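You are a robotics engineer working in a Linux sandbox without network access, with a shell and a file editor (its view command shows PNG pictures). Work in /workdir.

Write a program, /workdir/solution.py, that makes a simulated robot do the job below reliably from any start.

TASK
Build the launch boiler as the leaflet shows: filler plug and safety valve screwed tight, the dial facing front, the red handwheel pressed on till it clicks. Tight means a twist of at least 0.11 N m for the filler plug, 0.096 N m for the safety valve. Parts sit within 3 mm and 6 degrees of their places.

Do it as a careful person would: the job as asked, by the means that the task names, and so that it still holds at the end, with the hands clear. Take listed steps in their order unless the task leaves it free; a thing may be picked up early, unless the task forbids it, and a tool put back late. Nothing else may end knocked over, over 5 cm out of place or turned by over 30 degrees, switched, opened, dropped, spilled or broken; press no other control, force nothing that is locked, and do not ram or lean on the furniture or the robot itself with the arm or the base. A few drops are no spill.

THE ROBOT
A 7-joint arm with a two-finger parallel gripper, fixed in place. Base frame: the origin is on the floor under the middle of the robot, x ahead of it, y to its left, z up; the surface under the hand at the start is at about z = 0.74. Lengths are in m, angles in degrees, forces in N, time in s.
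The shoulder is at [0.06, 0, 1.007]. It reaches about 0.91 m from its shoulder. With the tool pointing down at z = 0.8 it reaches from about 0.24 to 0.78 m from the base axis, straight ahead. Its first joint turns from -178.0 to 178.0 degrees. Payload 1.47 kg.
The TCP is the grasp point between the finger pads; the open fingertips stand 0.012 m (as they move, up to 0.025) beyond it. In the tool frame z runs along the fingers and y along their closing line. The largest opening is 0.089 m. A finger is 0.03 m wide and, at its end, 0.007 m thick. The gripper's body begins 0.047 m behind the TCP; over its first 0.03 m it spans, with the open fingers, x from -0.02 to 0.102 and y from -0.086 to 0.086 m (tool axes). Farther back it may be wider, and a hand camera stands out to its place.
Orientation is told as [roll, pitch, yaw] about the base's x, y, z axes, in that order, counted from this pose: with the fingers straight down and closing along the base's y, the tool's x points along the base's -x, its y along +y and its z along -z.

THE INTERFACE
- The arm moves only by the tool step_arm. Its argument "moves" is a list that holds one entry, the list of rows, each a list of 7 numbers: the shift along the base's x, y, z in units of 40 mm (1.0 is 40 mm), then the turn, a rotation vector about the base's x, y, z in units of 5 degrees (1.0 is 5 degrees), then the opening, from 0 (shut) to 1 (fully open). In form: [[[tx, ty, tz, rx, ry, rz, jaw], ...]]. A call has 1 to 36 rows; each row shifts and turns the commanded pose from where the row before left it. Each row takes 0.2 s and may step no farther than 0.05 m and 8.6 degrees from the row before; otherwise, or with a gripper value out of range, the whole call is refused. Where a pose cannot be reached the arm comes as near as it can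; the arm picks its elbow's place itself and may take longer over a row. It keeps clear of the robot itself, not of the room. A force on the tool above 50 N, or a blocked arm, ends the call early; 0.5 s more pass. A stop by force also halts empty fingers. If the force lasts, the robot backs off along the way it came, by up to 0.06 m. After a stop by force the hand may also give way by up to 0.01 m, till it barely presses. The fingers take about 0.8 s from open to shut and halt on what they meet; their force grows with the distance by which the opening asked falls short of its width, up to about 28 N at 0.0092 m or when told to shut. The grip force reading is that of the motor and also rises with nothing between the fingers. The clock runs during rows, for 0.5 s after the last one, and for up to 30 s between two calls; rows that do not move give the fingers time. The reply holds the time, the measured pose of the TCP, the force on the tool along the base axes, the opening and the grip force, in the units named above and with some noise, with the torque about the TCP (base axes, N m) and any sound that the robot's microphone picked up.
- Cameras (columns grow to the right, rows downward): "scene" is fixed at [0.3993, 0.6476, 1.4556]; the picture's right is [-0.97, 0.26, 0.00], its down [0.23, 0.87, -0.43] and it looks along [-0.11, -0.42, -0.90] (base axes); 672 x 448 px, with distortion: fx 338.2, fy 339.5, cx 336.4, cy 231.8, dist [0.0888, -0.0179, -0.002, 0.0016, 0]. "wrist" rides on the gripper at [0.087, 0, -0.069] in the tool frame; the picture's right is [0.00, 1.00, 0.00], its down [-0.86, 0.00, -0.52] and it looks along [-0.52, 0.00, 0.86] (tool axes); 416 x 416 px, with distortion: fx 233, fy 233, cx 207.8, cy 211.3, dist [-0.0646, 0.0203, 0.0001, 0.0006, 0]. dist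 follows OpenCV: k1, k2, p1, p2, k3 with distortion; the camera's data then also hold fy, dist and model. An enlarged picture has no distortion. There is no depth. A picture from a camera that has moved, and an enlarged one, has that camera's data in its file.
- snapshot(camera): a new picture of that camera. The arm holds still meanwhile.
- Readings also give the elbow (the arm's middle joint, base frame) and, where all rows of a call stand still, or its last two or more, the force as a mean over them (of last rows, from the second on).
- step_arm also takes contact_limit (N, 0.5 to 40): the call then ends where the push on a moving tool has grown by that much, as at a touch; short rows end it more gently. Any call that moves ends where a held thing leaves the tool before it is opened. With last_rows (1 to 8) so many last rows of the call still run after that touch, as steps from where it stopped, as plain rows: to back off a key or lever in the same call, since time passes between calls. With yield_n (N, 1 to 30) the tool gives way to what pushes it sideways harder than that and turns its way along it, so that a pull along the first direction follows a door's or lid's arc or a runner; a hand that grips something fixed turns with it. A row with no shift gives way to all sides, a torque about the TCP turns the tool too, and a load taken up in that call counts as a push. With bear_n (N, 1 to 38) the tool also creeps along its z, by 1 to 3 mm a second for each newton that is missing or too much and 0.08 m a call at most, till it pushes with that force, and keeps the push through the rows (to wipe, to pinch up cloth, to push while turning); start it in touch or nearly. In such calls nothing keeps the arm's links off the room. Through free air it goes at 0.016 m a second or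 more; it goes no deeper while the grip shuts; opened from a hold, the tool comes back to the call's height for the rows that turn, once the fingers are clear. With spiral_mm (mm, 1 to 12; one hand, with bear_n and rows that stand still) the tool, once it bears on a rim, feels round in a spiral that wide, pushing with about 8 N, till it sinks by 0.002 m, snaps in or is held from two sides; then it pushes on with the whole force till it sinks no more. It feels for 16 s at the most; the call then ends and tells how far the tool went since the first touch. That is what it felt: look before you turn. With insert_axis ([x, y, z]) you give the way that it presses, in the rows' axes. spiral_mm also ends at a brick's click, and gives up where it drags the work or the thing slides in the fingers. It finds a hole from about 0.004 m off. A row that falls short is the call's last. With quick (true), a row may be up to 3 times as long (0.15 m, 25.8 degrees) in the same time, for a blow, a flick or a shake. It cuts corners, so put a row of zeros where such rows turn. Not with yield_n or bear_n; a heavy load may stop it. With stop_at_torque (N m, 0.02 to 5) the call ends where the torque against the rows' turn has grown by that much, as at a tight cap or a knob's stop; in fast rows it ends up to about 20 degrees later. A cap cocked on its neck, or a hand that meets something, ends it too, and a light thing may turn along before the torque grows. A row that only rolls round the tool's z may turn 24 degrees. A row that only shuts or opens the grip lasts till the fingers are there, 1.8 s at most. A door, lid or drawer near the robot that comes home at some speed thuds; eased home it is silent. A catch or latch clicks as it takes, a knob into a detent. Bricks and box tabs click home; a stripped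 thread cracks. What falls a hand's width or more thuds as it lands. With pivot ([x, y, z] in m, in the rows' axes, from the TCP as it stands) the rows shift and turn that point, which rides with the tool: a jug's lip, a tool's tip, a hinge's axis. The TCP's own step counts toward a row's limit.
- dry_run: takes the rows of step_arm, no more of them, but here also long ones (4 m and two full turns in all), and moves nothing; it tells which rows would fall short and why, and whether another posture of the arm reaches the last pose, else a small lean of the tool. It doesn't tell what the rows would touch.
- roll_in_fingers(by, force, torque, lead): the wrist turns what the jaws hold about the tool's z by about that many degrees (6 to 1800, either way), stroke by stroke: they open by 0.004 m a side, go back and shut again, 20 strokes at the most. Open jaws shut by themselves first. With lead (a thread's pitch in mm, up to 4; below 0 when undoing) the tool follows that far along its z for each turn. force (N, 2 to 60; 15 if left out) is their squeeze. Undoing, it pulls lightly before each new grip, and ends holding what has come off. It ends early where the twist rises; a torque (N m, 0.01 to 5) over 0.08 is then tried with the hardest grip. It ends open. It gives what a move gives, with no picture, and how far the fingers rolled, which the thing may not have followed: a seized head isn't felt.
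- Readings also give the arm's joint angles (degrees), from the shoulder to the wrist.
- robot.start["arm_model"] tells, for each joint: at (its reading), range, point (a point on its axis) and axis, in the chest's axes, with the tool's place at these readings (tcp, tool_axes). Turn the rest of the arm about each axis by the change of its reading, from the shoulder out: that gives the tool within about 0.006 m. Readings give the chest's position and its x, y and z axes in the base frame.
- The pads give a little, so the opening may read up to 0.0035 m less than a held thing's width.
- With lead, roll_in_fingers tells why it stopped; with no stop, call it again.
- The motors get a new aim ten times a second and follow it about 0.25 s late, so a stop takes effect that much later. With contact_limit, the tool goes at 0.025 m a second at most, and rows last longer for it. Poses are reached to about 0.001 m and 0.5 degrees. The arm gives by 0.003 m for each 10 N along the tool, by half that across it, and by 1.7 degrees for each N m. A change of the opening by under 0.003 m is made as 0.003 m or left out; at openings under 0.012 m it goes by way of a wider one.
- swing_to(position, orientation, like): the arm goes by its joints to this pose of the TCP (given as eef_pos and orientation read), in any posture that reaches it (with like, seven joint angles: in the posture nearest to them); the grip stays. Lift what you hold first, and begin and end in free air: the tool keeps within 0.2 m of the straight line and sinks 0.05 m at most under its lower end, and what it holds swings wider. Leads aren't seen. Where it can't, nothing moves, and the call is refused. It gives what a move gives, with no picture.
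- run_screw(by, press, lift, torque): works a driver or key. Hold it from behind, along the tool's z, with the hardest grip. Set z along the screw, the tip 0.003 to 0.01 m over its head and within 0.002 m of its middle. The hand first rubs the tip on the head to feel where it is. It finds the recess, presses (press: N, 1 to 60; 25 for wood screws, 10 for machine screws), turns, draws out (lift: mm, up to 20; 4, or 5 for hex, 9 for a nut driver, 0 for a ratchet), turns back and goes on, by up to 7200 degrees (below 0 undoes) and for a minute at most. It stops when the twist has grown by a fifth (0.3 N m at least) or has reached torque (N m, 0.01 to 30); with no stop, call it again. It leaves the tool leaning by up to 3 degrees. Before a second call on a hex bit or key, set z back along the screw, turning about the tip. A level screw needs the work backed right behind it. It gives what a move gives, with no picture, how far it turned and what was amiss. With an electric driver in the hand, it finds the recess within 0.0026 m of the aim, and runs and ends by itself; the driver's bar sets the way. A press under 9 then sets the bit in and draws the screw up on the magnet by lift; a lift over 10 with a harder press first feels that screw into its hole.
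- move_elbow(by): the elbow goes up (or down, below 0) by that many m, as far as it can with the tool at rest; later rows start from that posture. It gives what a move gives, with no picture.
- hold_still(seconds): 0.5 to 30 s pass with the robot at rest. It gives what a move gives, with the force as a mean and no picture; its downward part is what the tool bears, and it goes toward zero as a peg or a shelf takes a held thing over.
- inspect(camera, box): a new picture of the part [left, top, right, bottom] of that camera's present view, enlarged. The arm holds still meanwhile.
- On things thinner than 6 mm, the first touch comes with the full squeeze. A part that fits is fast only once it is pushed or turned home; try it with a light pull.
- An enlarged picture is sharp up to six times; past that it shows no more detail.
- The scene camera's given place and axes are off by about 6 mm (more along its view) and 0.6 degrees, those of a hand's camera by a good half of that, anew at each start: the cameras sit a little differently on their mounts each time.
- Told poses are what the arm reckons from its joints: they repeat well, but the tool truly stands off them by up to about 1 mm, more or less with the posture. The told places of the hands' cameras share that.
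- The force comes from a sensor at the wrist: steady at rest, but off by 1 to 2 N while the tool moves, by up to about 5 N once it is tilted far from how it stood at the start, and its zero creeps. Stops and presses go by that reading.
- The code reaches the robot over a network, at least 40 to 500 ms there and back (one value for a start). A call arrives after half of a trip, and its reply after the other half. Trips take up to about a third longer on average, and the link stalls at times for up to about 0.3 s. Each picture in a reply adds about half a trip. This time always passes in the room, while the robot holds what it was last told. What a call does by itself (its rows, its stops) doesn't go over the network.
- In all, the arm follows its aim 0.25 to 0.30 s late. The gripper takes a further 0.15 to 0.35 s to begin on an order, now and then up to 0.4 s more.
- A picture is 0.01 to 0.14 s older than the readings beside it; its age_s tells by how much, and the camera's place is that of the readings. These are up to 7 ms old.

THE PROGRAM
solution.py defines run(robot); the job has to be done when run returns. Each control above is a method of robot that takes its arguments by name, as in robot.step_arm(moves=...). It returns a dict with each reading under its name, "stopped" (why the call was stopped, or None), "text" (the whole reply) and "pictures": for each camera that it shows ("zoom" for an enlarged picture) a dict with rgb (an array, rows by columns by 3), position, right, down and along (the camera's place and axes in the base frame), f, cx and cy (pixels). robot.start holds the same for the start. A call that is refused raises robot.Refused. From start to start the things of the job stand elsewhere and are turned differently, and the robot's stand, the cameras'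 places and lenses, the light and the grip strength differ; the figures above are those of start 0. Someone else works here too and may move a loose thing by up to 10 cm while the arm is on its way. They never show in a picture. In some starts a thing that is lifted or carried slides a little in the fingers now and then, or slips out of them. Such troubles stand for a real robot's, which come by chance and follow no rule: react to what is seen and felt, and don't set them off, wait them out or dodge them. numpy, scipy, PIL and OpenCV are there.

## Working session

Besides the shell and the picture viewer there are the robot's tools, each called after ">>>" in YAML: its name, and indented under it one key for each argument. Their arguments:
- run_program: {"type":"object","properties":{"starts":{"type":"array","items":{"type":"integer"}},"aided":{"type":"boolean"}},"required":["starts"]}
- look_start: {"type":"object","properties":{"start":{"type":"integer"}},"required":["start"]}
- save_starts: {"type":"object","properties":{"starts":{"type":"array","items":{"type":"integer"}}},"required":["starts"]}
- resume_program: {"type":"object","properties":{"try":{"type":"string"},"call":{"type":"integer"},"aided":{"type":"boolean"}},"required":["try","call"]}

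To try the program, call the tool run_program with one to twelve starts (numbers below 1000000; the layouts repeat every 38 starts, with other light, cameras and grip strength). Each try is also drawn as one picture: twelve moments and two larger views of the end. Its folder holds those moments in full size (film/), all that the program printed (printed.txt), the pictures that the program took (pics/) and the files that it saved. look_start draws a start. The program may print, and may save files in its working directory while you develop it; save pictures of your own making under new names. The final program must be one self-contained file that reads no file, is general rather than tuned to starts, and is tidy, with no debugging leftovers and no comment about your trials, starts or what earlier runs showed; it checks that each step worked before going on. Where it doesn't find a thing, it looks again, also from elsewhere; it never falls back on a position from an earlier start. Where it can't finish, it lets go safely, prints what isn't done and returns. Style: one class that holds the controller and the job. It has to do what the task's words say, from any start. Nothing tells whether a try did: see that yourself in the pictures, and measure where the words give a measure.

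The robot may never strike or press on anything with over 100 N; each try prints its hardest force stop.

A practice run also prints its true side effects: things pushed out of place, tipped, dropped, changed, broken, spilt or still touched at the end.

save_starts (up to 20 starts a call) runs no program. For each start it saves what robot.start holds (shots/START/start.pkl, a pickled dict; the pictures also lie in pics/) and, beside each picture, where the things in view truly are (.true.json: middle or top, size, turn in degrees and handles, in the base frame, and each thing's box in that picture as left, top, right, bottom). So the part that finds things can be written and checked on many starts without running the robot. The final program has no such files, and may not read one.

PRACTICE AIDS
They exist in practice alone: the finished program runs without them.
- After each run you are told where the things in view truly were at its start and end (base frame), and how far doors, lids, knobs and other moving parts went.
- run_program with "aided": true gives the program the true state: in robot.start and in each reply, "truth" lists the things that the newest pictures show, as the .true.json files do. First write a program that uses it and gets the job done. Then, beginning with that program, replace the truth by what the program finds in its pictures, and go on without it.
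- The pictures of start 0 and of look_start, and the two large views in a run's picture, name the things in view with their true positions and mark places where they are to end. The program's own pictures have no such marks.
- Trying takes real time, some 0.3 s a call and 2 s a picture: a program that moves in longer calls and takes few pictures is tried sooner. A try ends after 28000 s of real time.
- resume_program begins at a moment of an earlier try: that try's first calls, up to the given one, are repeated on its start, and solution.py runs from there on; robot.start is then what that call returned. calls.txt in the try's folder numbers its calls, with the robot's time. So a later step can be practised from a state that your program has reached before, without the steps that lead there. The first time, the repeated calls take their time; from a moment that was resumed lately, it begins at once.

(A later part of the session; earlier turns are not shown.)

```bash
cd /workdir && cat src/20_kit.py
```

```text
# ------------------------------------------------------------------ the kit

def wall(a, b, side, height):
    """A socket's wall from a to b, 3 mm thick to the given side, with a lead-in on its inner face."""
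    a, b = (np.array([*p, 0.0]) for p in ((a, b) if side > 0 else (b, a)))
    along = unit(b - a)
    return prism([(0, 0), (3, 0), (3, height), (1.3, height), (0, height - 1.8)], 0, np.linalg.norm(b - a), 'brass',
                 pose(a, np.c_[np.cross(Z, along), Z, along]), spacing=2.5)


def bedplate_model():
    solids = [SLAB, lathe([(21.9, 0), (21.9, 6.6), (19.7, 6.6), (18.4, 4.6), (18.4, 0)], 'brass', shift(156.6))]
    for s in (1, -1):
        solids.append(wall((s * 42.6, -18.5), (s * 42.6, 18.5), -s, 6))
        for u in (1, -1):
            solids += [wall((s * 62.3 + u * 6.4, -39.5), (s * 62.3 + u * 6.4, 39.5), -u, 10),
                       wall((s * 62.3 - 6.4, u * 36.5), (s * 62.3 + 6.4, u * 36.5), u, 10),
                       wall((s * 32.5, u * 15.5), (s * 42.6, u * 15.5), u * s, 6)]
            solids += [wall((s * 34.6, u * 31.2 + w * 2.3), (s * 50.7, u * 31.2 + w * 2.3), w * s, 8.8) for w in (1, -1)]
    return model(*solids, grain=4)


def barrel_model():
    lengthwise = turn(Y, 90)
    solids = [lathe([(0, -96), (23, -95), (27, -92), (27, 73)], 'copper', lengthwise, smooth=(1, 3)),
              lathe([(27, 73), (27, 106), (22.5, 109.4), (0, 109.4)], 'black', lengthwise, smooth=(0,)),
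              block((-89.8, -75.2), (-7.3, 7.3), (22, 36.1), 'brass'),
              lathe([(10, 24), (10, 36), (6, 36), (6, 27)], 'brass', shift(-42.7), smooth=(0,)),
              lathe([(8.4, 24), (8.4, 36), (4.4, 36), (4.4, 27)], 'brass', shift(3.5), smooth=(0,)),
              lathe([(16, 20), (16, 30), (9, 30), (9, 40.6), (7.5, 42.3), (0, 42.3)], 'brass', shift(46.5), smooth=(0,)),
              lathe([(15, 20), (15, 30), (0, 30)], 'black', shift(89.6), smooth=(0,)),
              lathe([(9, 30), (9, 42.7), (7.5, 44.4), (0, 44.4)], 'steel', shift(89.6)),
              lathe([(0, 0.3), (6.8, 0.3), (6.8, 17.3), (4.7, 17.3), (3.5, 15.8), (3.5, 9)], 'brass', shift(116.7))]
    for s in (1, -1):
        solids.append(lathe([(27, -2.5), (29.5, -1.4), (29.5, 1.4), (27, 2.5)], 'brass', shift(s * 72.6) @ lengthwise))
        solids += [block((s * 56, s * 68), (u * 25, u * 35), (-5.4, -0.6), 'brass') for u in (1, -1)]
    return model(*solids, grain=4)


def burner_model():
    collars = [lathe([(8, 16.5), (8, 24), (7.3, 24), (6.3, 23), (6.3, 17.5), (0, 17.5)], 'brass', shift(x)) for x in (-24, 24)]
    return model(block((-42, 42), (-15, 15), (0, 16.5), 'brass'), *collars, lathe([(4.7, 16.5), (4.7, 20.5), (0, 20.5)], 'brass'))


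def saddle_model():
    hollow = [(27 * np.sin(a), 63.2 - 27 * np.cos(a)) for a in np.linspace(1, -1, 9) * np.arccos(5.2 / 27)]
    return model(prism([(-36, 0), (36, 0), (36, 58), *hollow, (-36, 58)], -6, 6, 'black', turn(Z, 90) @ turn(X, 90),
                       smooth=range(4, 11), fan=(0, 2)))


def shield_model():
    holes = [lathe([(3.75, 2), (3.75, -2)], 'steel', pose(centre) @ turn(X, 90)) for centre in HOLES]
    return model(block((-50, 50), (-2, 2), (0, 50), 'steel'), *holes)


def dial_model():
    case = shift(z=37) @ turn(X, 90)
    return model(lathe([(0, -6.1), (14.1, -6.1), (15, -5.2), (15, 5.2), (14.1, 6.1), (13.1, 6.1)], 'brass', case),
                 lathe([(13.1, 6.1), (0, 6.1)], 'white', case, smooth=(0,)),
                 lathe([(3, 13.5), (3, 23)], 'brass', smooth=(1,)), hexagon(11.6, 9.6, 13.5, 'brass'),
                 block((-4, 4), (-4, 4), (0, 9.6), 'brass'))


def bend_model():
    solids = []
    for s in (1, -1):
        corner = [(s * (8.7 + 11 * np.cos(a)), 0, 35.4 + 11 * np.sin(a)) for a in np.radians([0, 22.5, 45, 67.5, 90])]
        path = [(s * 19.7, 0, 18.6), *corner, (0, 0, 46.4)]
        solids += [rod(a, b, 2.9, 'copper') for a, b in zip(path, path[1:])]
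        solids += [hexagon(10.4, 9.4, 18.6, 'brass', shift(s * 19.7)),
                   lathe([(0, 0), (2.1, 0), (2.9, 0.8), (2.9, 9.4)], 'copper', shift(s * 19.7), smooth=(2, 3))]
    return model(*solids)


def rack_model():
    """The holders on the board, in the board's frame: on its top, under the middle of the bedplate's sockets."""
    solids = [lathe([(outer, 0), (outer, 9), (inner, 9), (inner, floor), (0, floor)], 'brown', shift(x, y))
              for x, y, outer, inner, floor in ((236.9, -23.2, 12, 6, 2), (236.9, -91.3, 11, 4.5, 2),
                                                (277.2, -166.5, 10, 3.5, 0), (316.8, -166.5, 10, 3.5, 0))]
    for s in (1, -1):
        solids += [block((300.2 + s * 4.3, 300.2 + s * 12.3), (-35.6, -11), (0, 9), 'brown'),
                   block((296, 304.4), (-23.3 + s * 4.3, -23.3 + s * 12.3), (0, 9), 'brown')]
        solids += [block((x + s * 6.4, x + s * 11), (20, 60), (0, 8), 'brown') for x in (-158, -216.5)]
        solids += [block((-243.2 + s * 50.5, -243.2 + s * 55), (y - 10, y + 10), (0, 9), 'brown') for y in (-51.5, -103)]
        for u in (1, -1):
            solids += [block((-243.2 + s * 35, -243.2 + s * 55), (y + u * 2.3, y + u * 6.5), (0, 9), 'brown') for y in (-51.5, -103)]
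            solids += [block((31 + s * 56, 31 + s * 68), (-146 + u * 28, -146 + u * 36), (0, 28), 'brown'),
                       block((31 + s * 28, 31 + s * 44), (-146 + u * 27.5, -146 + u * 38), (0, 20), 'brown')]
    return model(*solids)


BOARD_THICKNESS = 12
HOLES = np.array([(x, 0, 31 if x % 18 else 17) for x in range(-36, 37, 9)], float)
SLAB = block((-102.3, 186.6), (-55, 55), (-12, 0), 'grey', spacing=4)
# Until the table has been looked over, the arm stays clear of this cover over the parts and the leaflet.
UNSEEN = np.array([(x, y, max(95, 1.75 * (y - 110))) for x in range(-420, 480, 15) for y in range(-250, 270, 8)], float)
# The middle and the half sizes of the room that the boiler takes up, in the board's frame.
BOILER = (40, 0, 80), (150, 55, 70)
SHAPES = {
    'board': model(block((-328.2, 412.5), (-202.8, 107.4), (-BOARD_THICKNESS, 0), 'wood', spacing=4), grain=1000),
    'leaflet': model(block((-210, 210), (0, 2), (0, 297), 'white', spacing=6), grain=8),
    'racks': rack_model(),
    'bedplate': bedplate_model(),
    'barrel': barrel_model(),
    'burner': burner_model(),
    'saddle': saddle_model(),
    'dial': dial_model(),
    'bend': bend_model(),
    'shield': shield_model(),
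    'wick': model(lathe([(0, 0), (5, 0), (6, 1), (6, 15), (5, 16), (0, 16)], 'white'), grain=2),
    'plug': model(lathe([(0, 0), (5.5, 0), (5.5, 7), (9, 7), (9, 10), (11, 10), (11, 22), (0, 22)], 'brass')),
    'valve': model(lathe([(0, 0), (4, 0), (4, 7.4)], 'brass'), hexagon(15.2, 7.4, 19.1, 'brass'),
                   lathe([(5.9, 19.1), (5.9, 31.7), (3.7, 33.7), (1.4, 33.7)], 'brass'),
                   lathe([(1.4, 33.7), (1.4, 38.5), (2.5, 38.5), (2.5, 41), (0, 41)], 'steel'), grain=2),
    'dome': model(lathe([(0, 14), (9.3, 14), (9.3, 1.4), (10.5, 0), (15, 0), (15, 19), (14.1, 24), (12.1, 27.8),
                         (9.3, 30.3), (6, 31.5), (6, 33), (3, 33)], 'brass', smooth=(5, 6, 7, 8)),
                  lathe([(3, 33), (3, 41.1), (2.2, 42), (0, 42)], 'steel')),
    'wheel': model(lathe([(12.5, 0), (14.5, 0), (16, 1.5), (16, 7.3), (14.5, 8.8), (12.5, 8.8), (11.5, 7.8), (11.5, 1), (12.5, 0)],
                         'red', smooth=(8,)),
                   lathe([(3.1, 0), (6.6, 0), (6.6, 8.8), (3.1, 8.8), (3.1, 0)], 'red', smooth=(4,))),
    'separator': model(lathe([(0, 0), (16.9, 0), (18, 1.1), (18, 62), (17, 62), (16, 60.9), (16, 3), (0, 3)], 'brass')),
    'separator top': model(lathe([(0, 0), (14.4, 0), (15.6, 1.2), (15.6, 7), (19, 7), (19, 11.9), (18, 13), (8, 13)], 'black'),
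                           lathe([(8, 13), (8, 25.3), (7.4, 26), (4.8, 26), (3.5, 24.5), (3.5, 17), (0, 17)], 'brass', smooth=(0,))),
    'funnel': model(lathe([(9.2, 1.3), (10.5, 0), (14.8, 0), (14.8, 3.3), (11.2, 3.3), (11.2, 80), (10.4, 80), (9.2, 78.7),
                           (9.2, 1.3)], 'black', smooth=(8,))),
    'funnel top': model(lathe([(7.2, 0), (8.2, 0), (8.9, 0.7), (8.9, 7.3), (11.6, 7.3), (11.6, 9.6), (15, 13), (15, 21),
                               (12.9, 21), (7.2, 12), (7.2, 0)], 'copper', smooth=(10,))),
}


def across(axis, width, height=0.0):
    """Two places on a part that the fingers can close on: along the axis, about a point at this height on the part's z."""
    return SimpleNamespace(axis=axis, width=width, level=height * axis[2] + width / 2)


def endwise(length):
    return across(Z, length, length / 2)


def traits(paint, rivals, lands, entry, turns=24, ends=1):
    """What the job needs to know of a kind of part.

    rivals: how many patches of its paint are tried as its place; lands: where it can be held; entry: how deep it goes
    into its place; turns, ends: in how many turns about z, and with how many ends up, it fits."""
    flips = (np.eye(4), turn(X, 180))[:ends]
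    return SimpleNamespace(paint=paint, rivals=rivals, lands=lands, entry=entry, round=turns > 2,
                           turns=[turn(Z, 360 * k / turns) for k in range(turns)], flips=flips)


KINDS = {
    'burner': traits('brass', 6, [across(Y, 30), across(X, 84)], 6, turns=2),
    'wick': traits('white', 14, [across(Y, 12), endwise(16)], 6, ends=2),
    'saddle': traits('black', 5, [across(X, 12), across(Y, 72), endwise(58)], 10, turns=2),
    'shield': traits('steel', 0, [across(Y, 4), endwise(50)], 8.4, turns=2),
    'barrel': traits('copper', 3, [across(turn(X, roll)[:3, 1], 54) for roll in np.arange(-67.5, 91, 22.5)], 22, turns=1),
    'plug': traits('brass', 16, [across(Y, 22)], 3.8),
    'valve': traits('brass', 18, [across(Y, 15.2), across(X, 17.55), across(Y, 11.8), across(X, 11.8)], 3.8, turns=6),
    'dome': traits('brass', 12, [across(Y, 30)], 12.3),
    'dial': traits('brass', 14, [across(Y, 12.2), endwise(52)]
                   + [across(turn(Y, a)[:3, 0], 30, 37) for a in (0, 22.5, -22.5, 45, -45)], 9, turns=1),
    'wheel': traits('red', 2, [across(Y, 32), endwise(8.8)], 5.5),
    'separator': traits('brass', 7, [across(Y, 36), endwise(62)], 6.6),
    'separator top': traits('black', 6, [across(Y, 16), across(Y, 38), endwise(26)], 7),
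    'bend': traits('copper', 6, [across(Y, 5.8), across(X, 45.2), across(X, 51.4)], 9, turns=2),
    'funnel': traits('black', 6, [across(Y, 22.4)], 14.4),
    'funnel top': traits('copper', 5, [across(Y, 30), endwise(21)], 7.3),
}
# The leaflet's steps in their order: each part, what it sits on, and where.
STEPS = [
    ('burner', 'bedplate', shift(0, 0, 0.2)),
    ('wick 1', 'burner', shift(-24, 0, 18.2)),
    ('wick 2', 'burner', shift(24, 0, 18.2)),
    ('saddle 1', 'bedplate', shift(62.2, 0, 0.3)),
    ('saddle 2', 'bedplate', shift(-62.2, 0, 0.3)),
    ('shield 1', 'bedplate', shift(0, 31.1, 0.3)),
    ('shield 2', 'bedplate', shift(0, -31.1, 0.3)),
    ('barrel', 'bedplate', shift(0, 0, 63.7)),
    ('plug', 'barrel', shift(-42.7, 0, 29.4)),
    ('valve', 'barrel', shift(3.5, 0, 29.3)),
    ('dome', 'barrel', shift(46.5, 0, 30.2)),
    ('dial', 'barrel', shift(-82.5, 0, 27.7)),
    ('wheel', 'dome', shift(0, 0, 34.4)),
    ('separator', 'bedplate', shift(156.6, 0, 0.4)),
    ('separator top', 'separator', shift(0, 0, 55.2)),
    ('bend', 'barrel', shift(136.65, 0, 8.3)),
    ('funnel', 'barrel', shift(89.6, 0, 30.6)),
    ('funnel top', 'funnel', shift(0, 0, 72)),
]
HOSTS = {name: host for name, host, _ in STEPS}
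SEATS = {name: seat for name, _, seat in STEPS}
# How far (mm along x, y, z; degrees about them) a built part may be from where it is thought to be.
PLAY = {'bedplate': (1e-3,) * 6, 'barrel': (1.5, 0.2, 0.1, 0.1, 0.02, 0.1), 'burner': (0.5, 0.5, 0.02, 0.02, 0.02, 0.5)}
SNUG = (0.2, 0.2, 0.02, 0.1, 0.1, 0.1)
# How far a part stands over its place until it is screwed or pressed home, and the twists (N m) that count as tight.
PROUD = {'plug': 2.9, 'valve': 3.2, 'wheel': 2.0}
TWISTS = {'plug': 0.11, 'valve': 0.096}
# The parts that start in holders of their own, and where those are on the board.
RACKED = {'saddle 1': shift(-158, 40), 'saddle 2': shift(-216.5, 40), 'shield 1': shift(-243.2, -51.5),
          'shield 2': shift(-243.2, -103), 'barrel': shift(31, -146, 33.2), 'bend': shift(297, -166.5, 2.5)}
LOOSE = [name.rstrip(' 12') for name, _, _ in STEPS if name not in RACKED]
```

```bash
cd /workdir && sed -n 1,560p src/50_control.py
```

```text
# ------------------------------------------------------------------ the job

class Setback(Exception):
    """A step did not work out; the message says why."""


class BoilerBuilder:
    """Drives the arm and builds the boiler."""

    def __init__(self, robot):
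        self.robot = robot
        self.arm = arm_model(robot.start)
        self.note(robot.start)
        self.opening = OPEN
        self.lens = np.eye(4)
        self.camera = robot.start['pictures']['wrist']
        self.mounts = [inverse(self.tool) @ make_view(self.camera, self.lens).told]
        self.mount = self.mounts[0]
        self.table = 740.0
        self.things = {}
        self.held = None
        self.clutter = np.zeros((0, 3))
        self.clicked = False
        self.shaken = False
        self.unloaded = np.zeros(3)
        self.destination = None
        self.dead_ends = []
        self.trail = []  # DEV

    # -------------------------------------------------------------- moving

    def note(self, reply):
        self.reply = reply
        self.tool = pose(np.array(reply['eef_pos']) * 1000,
                         Rotation.from_euler('xyz', reply['orientation'], degrees=True).as_matrix()) @ TOOL_DOWN
        self.aim = self.tool
        self.joints = np.array(reply['joint angles'], float)
        self.width = reply['width'] * 1000
        self.force = np.array(reply['wrist_force'], float)
        return reply

    def rows_to(self, poses, start):
        rows = []
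        for T in poses:
            rows.append([*((T[:3, 3] - start[:3, 3]) / 40).tolist(),
                         *(rotation_vector(T[:3, :3] @ start[:3, :3].T) / 5).tolist(), float(self.opening / OPEN)])
            start = T
        return rows

    def follow(self, poses, step=40.0, rest=1, **options):
        """Moves the tool through the poses; gives the reason if it was stopped on the way."""
        way = [self.aim]
        for T in poses:
            way += between(way[-1], T, step, min(8.0, step))
        way += way[-1:] * rest
        for first in range(0, len(way) - 1, 36):
            self.step(self.rows_to(way[first + 1:first + 37], way[first]), **options)
            if self.reply['stopped']:
                return self.reply['stopped']
            self.aim = way[min(first + 36, len(way) - 1)]
        return None

    def step(self, rows, **options):
        """One call of the arm; a load that has left the fingers meanwhile is a setback."""
        try:
            self.note(self.robot.step_arm(moves=[rows], **options))
        except self.robot.Refused as refusal:
            raise Setback(f'the arm refused a move: {refusal}')
        if 'heard' in self.reply['text']: self.say('heard', self.reply['text'].partition('heard:')[2])  # DEV
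        if self.reply['stopped']: self.say('stopped:', self.reply['stopped'], self.force)  # DEV
        self.clicked |= any(sound in self.reply['text'].partition('heard:')[2] for sound in ('snap', 'click'))
        if self.held is not None and (self.width < self.opening + 1.5 or 'left the tool' in (self.reply['stopped'] or '')):
            self.lose_load()

    def lose_load(self):
        part, self.held, self.shaken, self.destination = self.held, None, True, None
        T, part.T = self.tool @ part.grip, None
        part.last_seen, part.up = T[:3, 3], T[:3, 2]
        raise Setback(f'the {part.name} slipped out of the fingers')

    def settle_at(self, tool, within=0.3):
        """Steps to a pose close by until the readings agree with it."""
        for _ in range(4):
            if apart(tool, self.tool) <= within or self.follow([tool @ inverse(self.tool) @ self.aim], step=4, rest=2):
                break

    def feel_to(self, tool, step):
        """Moves slowly to a pose close by; tells whether it got there without meeting anything."""
        return any(not self.follow([tool], step=step, contact_limit=limit) for limit in (4, 5))

    def set_opening(self, opening):
        self.opening = float(np.clip(opening, 0, OPEN))
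        self.follow([self.aim], rest=3)

    def obstacles(self, *without):
        """Points on everything that stands on the table."""
        return np.vstack([self.clutter] + [moved(thing.T, thing.shape.cloud) for thing in self.things.values()
                                           if thing.T is not None and thing is not self.held
                                           and not any(thing is other for other in without)])

    def ground_gap(self, points, rim=1.0):
        """The least height of a set of points over the table, or over the board with a rim round it."""
        level = np.full(points.shape[:-1], self.table)
        if 'board' in self.things:
            board = self.things['board']
            level[beyond(board.shape, moved(inverse(board.T), points)[..., :2]) < rim] += BOARD_THICKNESS
        return (points[..., 2] - level).min(-1)

    def room_at(self, tool, width, cloud):
        """The hand's clearance at a pose."""
        return min(hand_gaps(tool, width, cloud)[0], self.ground_gap(moved(tool, hand_corners(width))))

    def is_free(self, way, cloud, margin=8.0):
        """Whether hand, load and forearm keep clear along a way of (tool pose, joints)."""
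        for tool, joints in way:
            if self.room_at(tool, round(self.width), cloud) < margin:
                return False
            if self.held is not None:
                T, shape = tool @ self.held.grip, self.held.shape
                if min(beyond(shape, moved(inverse(T), cloud)).min(), self.ground_gap(moved(T, shape.cloud))) < margin:
                    return False
            if joints is not None and not self.forearm_is_clear(joints, cloud):
                return False
        return True

    def forearm_is_clear(self, joints, cloud):
        points = forward(self.arm, joints)[1]
        forearm, lowest = np.linspace(points[3], points[5], 8), points[[3, 5, 6], 2].min()
        high = cloud[cloud[:, 2] > lowest - 85]
        return lowest > self.table + 95 and not (np.linalg.norm(high[:, None] - forearm, axis=2) < 85).any()

    def raised(self, tool, height, seed):
        """A reachable pose over the given one, drawn toward the robot if need be, and its joints."""
        inward = unit((self.arm.points[0] - tool[:3, 3]) * (1, 1, 0))
        for pull in (0, 20, 45, 80, 120):
            T = pose(Z * max(0, height - tool[2, 3]) + inward * pull) @ tool
            joints = joints_for(self.arm, T, seed)
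            if joints is not None:
                return T, joints
        return None

    def routes(self, goal):
        """Clear ways to the goal: up as far as is needed, across as the joints turn, and down; or out and in along the fingers too."""
        if apart(goal, self.tool) < 15:
            yield [goal]
        end, cloud = joints_for(self.arm, goal), self.obstacles()
        near = np.linalg.norm((goal - self.tool)[:2, 3]) < 70
        for out, back in ((0, 0), (0, 50), (40, 0), (40, 50)) if end is not None else ():
            start, finish = self.tool @ shift(z=-out), goal @ shift(z=-back)
            for height in self.table + np.array([0, 90, 130, 170, 210, 250, 290, 340][0 if near else 2:]):
                first, last = self.raised(start, height, self.joints), self.raised(finish, height, end)
                if first is None or last is None:
                    continue
                count = int(max(np.linalg.norm(last[0][:3, 3] - first[0][:3, 3]) / 15, abs(last[1] - first[1]).max() / 4)) + 1
                across = [(forward(self.arm, q)[0], q) for q in np.linspace(first[1], last[1], count + 1)[1:-1]]
                rise, descent = [start, first[0]][out == 0:], [last[0], finish, goal][::1 + (back == 0)]
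                legs = poses_on([self.tool] + rise)[1:] + poses_on(descent)[:-1]
                if self.is_free(across[1:], cloud) and self.is_free([(T, None) for T in legs], cloud, 1.0):
                    yield rise + [T for T, _ in across[1::2]] + descent

    def can_follow(self, way):
        """Asks the arm whether it would get along the way, for it also keeps clear of itself."""
        way = way[::-1][::1 + len(way) // 37][::-1]
        try:
            return 'fall short' not in self.robot.dry_run(moves=[self.rows_to(way, self.aim)])['text']
        except self.robot.Refused:
            return False

    def come_to_rest(self):
        """In free air the pose asked for is the one that is read; presses and stops leave the two apart."""
        if apart(self.aim, self.tool) > 1.5:
            self.follow([self.aim], rest=2)
            self.aim = self.tool

    def travel(self, goal, speed=40.0):
        """Takes the tool through free air to the goal."""
        self.destination = goal
        for attempt in range(3):
            self.come_to_rest()
            way = next(filter(self.can_follow, islice(self.routes(goal), 4)), None)
            stopped = self.follow(way, step=speed) if way else 'no clear way'
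            if not stopped:
                if apart(self.aim, self.tool) > 1.5: self.say('off by', departure(self.aim, self.tool))  # DEV
                self.come_to_rest()
                if 1.5 < apart(goal, self.tool) < 25:
                    stopped = self.follow([goal], step=10)
            if not stopped and apart(goal, self.tool) < 4:
                return
            self.say('travel:', stopped, '%.1f' % apart(goal, self.tool), np.round(self.joints), np.round(joints_for(self.arm, goal) if way else 0))  # DEV
            if attempt < 2:
                self.reset_posture(goal)
        raise Setback(f'the arm did not get there: {stopped or "it fell short"}')

    def ill_luck(self, tool):
        """What it costs to go again near poses at which the present step has come to nothing."""
        return 1.5 * sum(np.linalg.norm((T - tool)[:3, 3]) < 80 and np.linalg.norm(rotation_vector(inverse(T) @ tool)) < 20
                         for T in self.dead_ends)

    def rise(self):
        """Takes the hand gently out from between things, and high over the table."""
        outward, cloud = unit((self.tool[:3, 3] - self.arm.points[0]) * (1, 1, 0)), self.obstacles()
        starts = [self.tool @ shift(z=-30), shift(z=30) @ self.tool, pose(30 * Z + 30 * outward) @ self.tool]
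        for start in sorted(starts, key=lambda T: -round(self.room_at(T, round(self.width), cloud) / 10)):
            high = self.raised(start, self.table + 320, self.joints)
            if high is not None and self.can_follow([start, high[0]]):
                if not self.follow([start], step=5, rest=0, contact_limit=10):
                    self.follow([high[0]], step=25)
                return

    def reset_posture(self, goal):
        """Rises, and swings by the joints to an elbow-up posture high over the goal."""
        self.rise()
        last = self.raised(goal, self.table + 340, None)
        if last is not None and self.tool[2, 3] > self.table + 220:
            T, joints = last
            orientation = Rotation.from_matrix((T @ TOOL_DOWN)[:3, :3]).as_euler('xyz', degrees=True)
            try:
                self.note(self.robot.swing_to(position=(T[:3, 3] / 1000).tolist(), orientation=orientation.tolist(),
                                              like=joints.tolist()))
            except self.robot.Refused:
                pass

    # -------------------------------------------------------------- looking

    def look(self, points=None, detail=None):
        """A picture from the hand's camera, enlarged about the points; in several parts if `detail` (mm a pixel) needs it."""
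        wrist = self.camera
        size = np.array(wrist['rgb'].shape[1::-1])
        low, high, side = np.zeros(2), size, size.min()
        if points is not None:
            p = moved(inverse(self.tool @ self.mount @ self.lens), points)
            rays = p[:, :2] / np.maximum(p[:, 2:], 1.0)
            square = np.minimum((rays ** 2).sum(1, keepdims=True), 2.0)
            pixels = rays * (1 + wrist['dist'][0] * square + wrist['dist'][1] * square ** 2) * wrist['f'] + (wrist['cx'], wrist['cy'])
            low, high = (pixels.min(0) - 4).clip(0, size), (pixels.max(0) + 4).clip(0, size)
            side = np.clip(min(max(high - low), detail * side * wrist['f'] / p[:, 2].mean() if detail else side), 70, side)
        counts = np.maximum(1, np.ceil((high - low - 0.15 * side) / (side - 6))).astype(int)
        us, vs = (np.clip((low[k] + high[k] - side) / 2 + (np.arange(n) - (n - 1) / 2) * (side - 6), 0, size[k] - side)
                  for k, n in enumerate(counts))
        picture = stitched([self.robot.inspect(camera='wrist', box=[int(u), int(v), int(u) + int(side), int(v) + int(side)])
                            ['pictures']['zoom'] for v in vs for u in us])
        view = make_view(picture, self.lens)
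        if len(self.mounts) < 30:
            self.mounts.append(inverse(self.tool) @ view.told)
            self.mount = pose(np.median([T[:3, 3] for T in self.mounts], axis=0),
                              Rotation.from_matrix([T[:3, :3] for T in self.mounts]).mean().as_matrix())
        self.tool = view.tool = view.told @ inverse(self.mount)
        view.width = self.width
        view.blockers = [(hand_model(round(self.width, 1)), view.tool)]
        self.keep(view, picture)  # DEV
        return view

    def viewpoint(self, target, azimuth, elevation, distance, above):
        """The tool pose from which the camera sees the target along the azimuth, so far above its picture's middle."""
        slope = angle_between(self.mount[:3, 2], Z)
        R = turn(Z, azimuth) @ turn(Y, elevation - 90 + slope - above) @ TOOL_DOWN
        ray = (turn(Z, azimuth) @ turn(Y, elevation))[:3, 0]
        return pose(np.asarray(target) - ray * distance - R[:3, :3] @ self.mount[:3, 3]) @ R

    def go_to_viewpoint(self, target, azimuth, elevation, distance, above=6.0, subject=None):
        """Goes to the clear and comfortable viewpoint that comes nearest to the one asked for."""
        cloud, choices = self.obstacles(), []
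        others = self.obstacles(subject) - target
        others = others[others[:, 2] > 0]
        for swerve in (0, 20, -20, 45, -45, 75, -75, 110, -110):
            for flatter in (0, 10, 20, -10, -20):
                for farther in (0, 50, 100):
                    tool = self.viewpoint(target, azimuth + swerve, elevation - flatter, distance + farther, above)
                    choices.append((abs(swerve) / 30 + abs(flatter) / 12 + farther / 50 + self.ill_luck(tool), tool))
        best = (np.inf, None)
        for cost, tool in sorted(choices, key=lambda choice: choice[0]):
            if subject is not None and cost < best[0]:
                ray = unit((tool @ self.mount)[:3, 3] - target)
                aside = np.linalg.norm(np.cross(others[others @ ray > 10], ray), axis=1).min(initial=99)
                cost += max(0, 15 - aside) / 4
            if cost < best[0]:
                joints = joints_for(self.arm, tool)
                if cost + awkwardness(joints) < best[0] and self.is_free([(tool, joints)], cloud, 14):
< truncated lines 279-330 >
...0] for finger in fingers], []
        for depth in range(-12, 13, 3):
            lens = fit_lens(fingers, every, shift(z=depth), (8, 4, 2.5, 1.5, 1, 0.7))
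            tries.append((sum(edge_support(*finger[:3])[0] for finger in fingers), lens))
        things = [[bedplate.shape, T, views, (8, 8, 0.01, 0.01, 0.01, 3)]] + fingers
        lens = fit_lens(things, every, max(tries, key=lambda one: one[0])[1], (7, 5, 3))
        things[0][3] = (8, 8, 8, 0.01, 0.01, 3)
        lens = fit_lens(things, every, lens, (2.5, 1.5, 1, 0.7, 0.5))
        T = things[0][1]
        support = [edge_support(*thing[:3])[0] for thing in things]
        print('lens', lens[:3, 3].round(1), rotation_vector(lens).round(2), T[:3, 3].round(1), np.round(support, 2))  # DEV
        if support[0] < 0.5 or min(support) < 0.35:
            return False
        self.lens, self.table = lens, T[2, 3] - 2 * BOARD_THICKNESS
        bedplate.T, self.things['board'].T = T, T @ shift(z=-BOARD_THICKNESS)
        return True

    def sweep(self, swerve=0):
        """Fine pictures of the board and the table round it, each spot from two or more sides, and wide ones."""
        board = self.things['board'].T
        views, wide_views = [], []
        for xs, azimuth in (((-270, 30, 330), 180), ((330, 30, -270), 0)):
            for x in xs:
                self.go_to_viewpoint(moved(board, (x, -30, 0)), heading(board[:3, 0]) + azimuth + swerve, 66, 430, 8)
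                views.append(self.look(moved(board, [(x + dx, y, 0) for dx in (-175, 175) for y in (-245, 195)]), 0.62))
                wide_views.append(self.look())
        return views, wide_views

    def prepare(self, views, *subjects):
        """Copies of the views that have their paints and know what may stand in the way of the subjects."""
        blockers = [(thing.shape, self.tool @ thing.grip if thing is self.held else thing.T) for thing in self.things.values()
                    if thing.T is not None and thing.kind not in ('board', 'bedplate', 'racks')
                    and not any(thing is subject for subject in subjects)]
        for view in views:
            if view.paints is None:
                view.paints = paint_maps(view, self.wood)
            open_pixels(view)
        return [SimpleNamespace(**{**vars(view), 'blockers': view.blockers[:1] + blockers}) for view in views]

    def steady(self, views):
        """Corrects each view's camera by the board and the bedplate."""
        for view in views:
            fit_lens([[self.things[name].shape, self.things[name].T, [view], (1e-3,) * 6] for name in ('board', 'bedplate')],
                     [view], self.lens, (4, 2.5, 1.5, 1), (0.7, 0.15))
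        return views

    def survey(self):
        """Looks the table over and finds the leaflet and the parts."""
        board = self.things['board'].T
        views, wide_views = self.sweep()
        self.wood = wood_tone(views, board)
        leaflet = leaflet_guess(wide_views, board, self.wood)
        self.add('leaflet', 'leaflet', fit(SHAPES['leaflet'], leaflet, wide_views, (8, 5, 3, 2), (8, 5, 5, 1, 0.3, 2)))
        self.add('racks', 'racks', board)
        for name, _, _ in STEPS:
            self.add(name, name.rstrip(' 12'), board @ RACKED[name] if name in RACKED else None)
        found = self.find_missing(self.steady(views), (-440, 500), (-242, 215))
        for part in [self.things[name] for name, _, _ in STEPS if name not in RACKED]:
            try:
                if part.name not in found or found[part.name].support < 0.55 or found[part.name].outside > 0.3:
                    self.locate(part)
            except Setback as setback:
                print(setback)
        self.clutter = np.zeros((0, 3))

    def solids(self, but=None):
        """The (shape, pose) pairs of what is known to stand on the board and the table."""
        return [(thing.shape, thing.T) for thing in self.things.values()
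                if thing.T is not None and thing is not but and thing.kind not in ('board', 'racks')]

    def find_missing(self, views, xs, ys, perched=False):
        """Looks for all parts whose place is not known, in a stretch of the board's frame; gives the sightings by name."""
        missing, found = [thing for thing in self.things.values() if thing.T is None], {}
        for one in find_parts([thing.kind for thing in missing], self.prepare(views), self.things['board'].T,
                              np.arange(*xs, 2.0), np.arange(*ys, 2.0), self.solids(), perched):
            part = next(thing for thing in missing if thing.kind == one.kind and thing.T is None)
            part.T, found[part.name] = one.T, one
            self.say('found', one.kind, self.where(one.T), 's%.2f i%.2f o%.2f' % (one.support, one.inside, one.outside))  # DEV
        return found

    def views_round(self, centre, extent, swerve, elevation):
        """Pictures from three sides of a box with the given centre and half sizes in the board's frame."""
        board, views = self.things['board'].T, []
        middle, corners = moved(board, centre), moved(board, centre + np.where(CORNERS, extent, np.negative(extent)))
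        for azimuth, slope in ((-50, elevation), (10, 85), (50, elevation)):
            self.go_to_viewpoint(middle, heading(middle) + azimuth + swerve / 2, slope, 360)
            views.append(self.look(corners, 0.6))
        return views

    def search_for(self, part):
        """Looks for a part round the place where it was last seen, then all over the table; it may also lie on the boiler."""
        board, swerve = self.things['board'].T, (0, 40, -40, 75, -75)[part.searches % 5]
        part.searches += 1
        if part.last_seen is not None:
            x, y, _ = moved(inverse(board), part.last_seen)
            part.last_seen, perched = None, beyond(SHAPES['bedplate'], np.array([x, y])) < 70
            views = self.views_round((x, y, 0), (130, 130, 0), swerve, 56)
            if perched:
                views += self.views_round(*BOILER, swerve, 50)
            self.find_missing(self.steady(views), (x - 150, x + 150), (y - 150, y + 150), perched)
        if part.T is None:
            views = self.steady(self.sweep(swerve)[0] + self.views_round(*BOILER, -swerve, 50))
            self.check_places(views)
            self.find_missing(views, (-480, 540), (-242, 240), True)
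        if part.T is None:
            raise Setback(f'the {part.name} was not found')

    def check_places(self, views):
        """Forgets the places of loose parts that the views show to be empty."""
        for part in self.things.values():
            if part.kind in KINDS and part.T is not None and part.host is None and part is not self.held:
                middle = moved(part.T, part.shape.middle)
                own = best_views(self.prepare(views, part), middle, 2)
                if own and in_sight(own[0], moved(part.T, part.shape.cloud[::20])).mean() > 0.7:
                    one = fitted(part.kind, part.T, own, (3, 2, 1.2), (1.5, 1.5, 0.5, 2, 2, 2))
                    if one.support < 0.33 and one.inside < one.outside + 0.15:
                        self.say('gone', part.name, 's%.2f i%.2f o%.2f' % (one.support, one.inside, one.outside))  # DEV
                        part.T, part.last_seen = None, middle

    def look_at(self, part, T, margin=8.0):
        return self.look(moved(T, np.where(CORNERS, part.shape.high + margin, part.shape.low - margin)))

    def locate(self, part):
        """Finds where a part lies now, from above and from the side; gives the views."""
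        searches = part.searches
        for _ in range(4):
            if part.T is None:
                part.last_seen = part.last_seen if part.searches == searches else None
                self.search_for(part)
            middle = moved(part.T, part.shape.middle)
            self.go_to_viewpoint(middle, heading(middle) + 50, 85, 240, subject=part)
            self.check_places([self.look(middle + 150 * sphere(20) * (1, 1, 0))])
            for other in [thing for thing in self.things.values() if thing.T is None and thing.last_seen is not None]:
                if other is not part and other.T is None and np.linalg.norm(other.last_seen - middle) < 200:
                    self.search_for(other)
            if part.T is None:
                continue
            views = [self.look_at(part, part.T, 12)]
            azimuth, normal = heading(middle) - 50, part.T[:3, 1]
            if part.kind in ('shield', 'bend') and abs(normal[2]) < 0.7:
                azimuth = heading(normal * np.sign(normal @ (turn(Z, azimuth)[:3, 0] - 10 * Z)))
            self.go_to_viewpoint(middle, azimuth, 48, 150 + part.shape.reach, subject=part)
            views = self.prepare(views + [self.look_at(part, part.T, 12)], part)
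            for view in views:
                view.play = 0.6
            one = max((fitted(part.kind, part.T, views, (*wide, 2, 1.2, 0.7)) for wide in ((4, 3), ())), key=lambda one: one.worth)
            rivals = [one] + sightings(part.kind, [middle], views, self.things['board'].T)[:1]
            one = max([one] + [polished(part.kind, rival.T, views) for rival in rivals], key=lambda one: one.worth)
            self.say('located', part.name, self.where(one.T), 's%.2f i%.2f o%.2f' % (one.support, one.inside, one.outside), 'moved %.1f' % np.linalg.norm(moved(one.T, part.shape.middle) - middle))  # DEV
            singles = [edge_support(part.shape, one.T, [view]) for view in one.views]
            if one.support > max(0.42, 0.95 - one.inside + one.outside) and has_its_paint(one, 0) \
                    and all(support > 0.3 or count < 20 for support, count in singles) \
                    and is_possible(one, self.things['board'].T, self.solids(part)):
                # The wheel looks much the same from both sides, so it is taken to lie the way up that it last did.
                part.T = about_middle(part.kind, one.T, turn(X, 180 * (part.kind == 'wheel' and one.T[:3, 2] @ part.up < 0)))
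                return views
            part.T, part.last_seen = None, middle
        raise Setback(f'the {part.name} was not made out')

    # -------------------------------------------------------------- choosing a grip

    def stance(self, hold, T, cloud, drop):
        """For each offset of a hold on a part at T: what it costs, the opening to come or go with, and the lift it needs."""
        tool = T @ hold.frame
        corners = moved(tool, hand_corners(hold.width))
        corners = corners[corners[:, 2] < corners[:, 2].min() + 14]
        floor = self.ground_gap(corners + (hold.offsets @ tool[:3, :3].T)[:, None])
        lift = np.clip(1.5 - floor, 0, drop)
        costs, openings = np.full((2, len(floor)), np.inf)
        usable = floor + lift > -0.1
        if usable.any():
            shut = hand_gaps(tool, hold.width, cloud, hold.offsets[usable], most=8.0)
            for spare, penalty in ((6.5, 0), (3.0, 0.4), (1.8, 2.0)):
                opening = min(OPEN, hold.width + 2 * spare)
                gap = np.minimum(shut, hand_gaps(tool, opening, cloud, hold.offsets[usable], most=8.0))
                cost = np.full(len(floor), np.inf)
                cost[usable] = np.where(gap > 1, 2 / np.maximum(gap, 1), np.inf) + penalty
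                openings[cost < costs], costs = opening, np.minimum(cost, costs)
        return costs + 1 / np.maximum(floor + lift, 0.5) + lift / 3, openings, lift

    def posture_cost(self, tool, cloud):
        """What it costs the arm to stand at a pose, from which it must be able to draw back and to rise."""
        joints = joints_for(self.arm, tool)
        if joints is None or not self.forearm_is_clear(joints, cloud) or not self.raised(tool, tool[2, 3] + 30, joints):
            return np.inf
        near, far = (awkwardness(joints_for(self.arm, tool @ shift(z=-back), joints)) for back in (40, 60))
        return max(awkwardness(joints), near, min(far, near + 2)) + self.ill_luck(tool)

    def best_stances(self, hold, poses, cloud, bound, drop=0.0):
        """For each offset of a hold, the cheapest of the part's (cost, pose) pairs: its cost, pose and opening."""
        best, openings, chosen = np.full(len(hold.costs), np.inf), np.zeros(len(hold.costs)), np.zeros((len(hold.costs), 4, 4))
        for extra, T in poses:
            extra += lean_cost(T @ hold.frame)
            if extra >= bound:
                continue
            costs, opening, lift = self.stance(hold, T, cloud, drop)
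            costs += np.linalg.norm(hold.centres @ (T @ hold.frame)[:2, :3].T, axis=1) / 60
            better = costs + extra < np.minimum(best, bound)
            if better.any():
                costs += extra + self.posture_cost(T @ hold.frame @ pose(hold.offsets[np.where(better, costs, np.inf).argmin()]), cloud)
                better = costs < best
                best[better], openings[better], chosen[better] = costs[better], opening[better], T
                chosen[better, 2, 3] += lift[better]
        return best, chosen, openings

    def plan_move(self, part, T, goals, bound, drop=0.0, makeshift=False):
        """The cheapest grip that takes the part from T to one of the (cost, pose) pairs which goals(hold) gives."""
        traits, cloud = KINDS[part.kind], self.obstacles(part)
        T = shift(z=np.clip(-self.ground_gap(moved(T, part.shape.cloud), -3), 0, 2)) @ T
        if traits.round and abs(T[2, 2]) < 0.95:
            T = T @ turn(Z, heading(T[2, :2]) + 90 * (part.kind == 'valve'))
        starts = [(0, about_middle(part.kind, T, flip) @ spin) for flip in traits.flips
                  for spin in (traits.turns if traits.round else traits.turns[:1])]
        hopes = [(hold.costs.min() + min(lean_cost(start @ hold.frame) for _, start in starts)
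                  + min((cost + lean_cost(goal @ hold.frame) for cost, goal in goals(hold)), default=np.inf), hold)
                 for hold in (pinches(part.shape, T) if makeshift else holds(part.kind))]
        plan = None
        for hope, hold in sorted(hopes, key=lambda one: one[0]):
            if hope + 0.7 >= bound:
                break
            taking, start, opening = self.best_stances(hold, starts, cloud, bound)
            taking += part.tried_holds[hold.width, hold.pitch]
            if taking.min() < bound:
                leaving, goal, release = self.best_stances(hold, goals(hold), cloud, bound - taking.min(), drop)
                k = (hold.costs + taking + leaving).argmin()
                if hold.costs[k] + taking[k] + leaving[k] < bound:
                    bound = hold.costs[k] + taking[k] + leaving[k]
                    plan = SimpleNamespace(cost=bound, start=start[k], goal=goal[k], opening=opening[k], release=release[k],
                                           width=hold.width, grip=inverse(hold.frame @ pose(hold.offsets[k])), pitch=hold.pitch,
                                           contact=hold.centres[k] - hold.offsets[k], spin=None)
        return plan
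```

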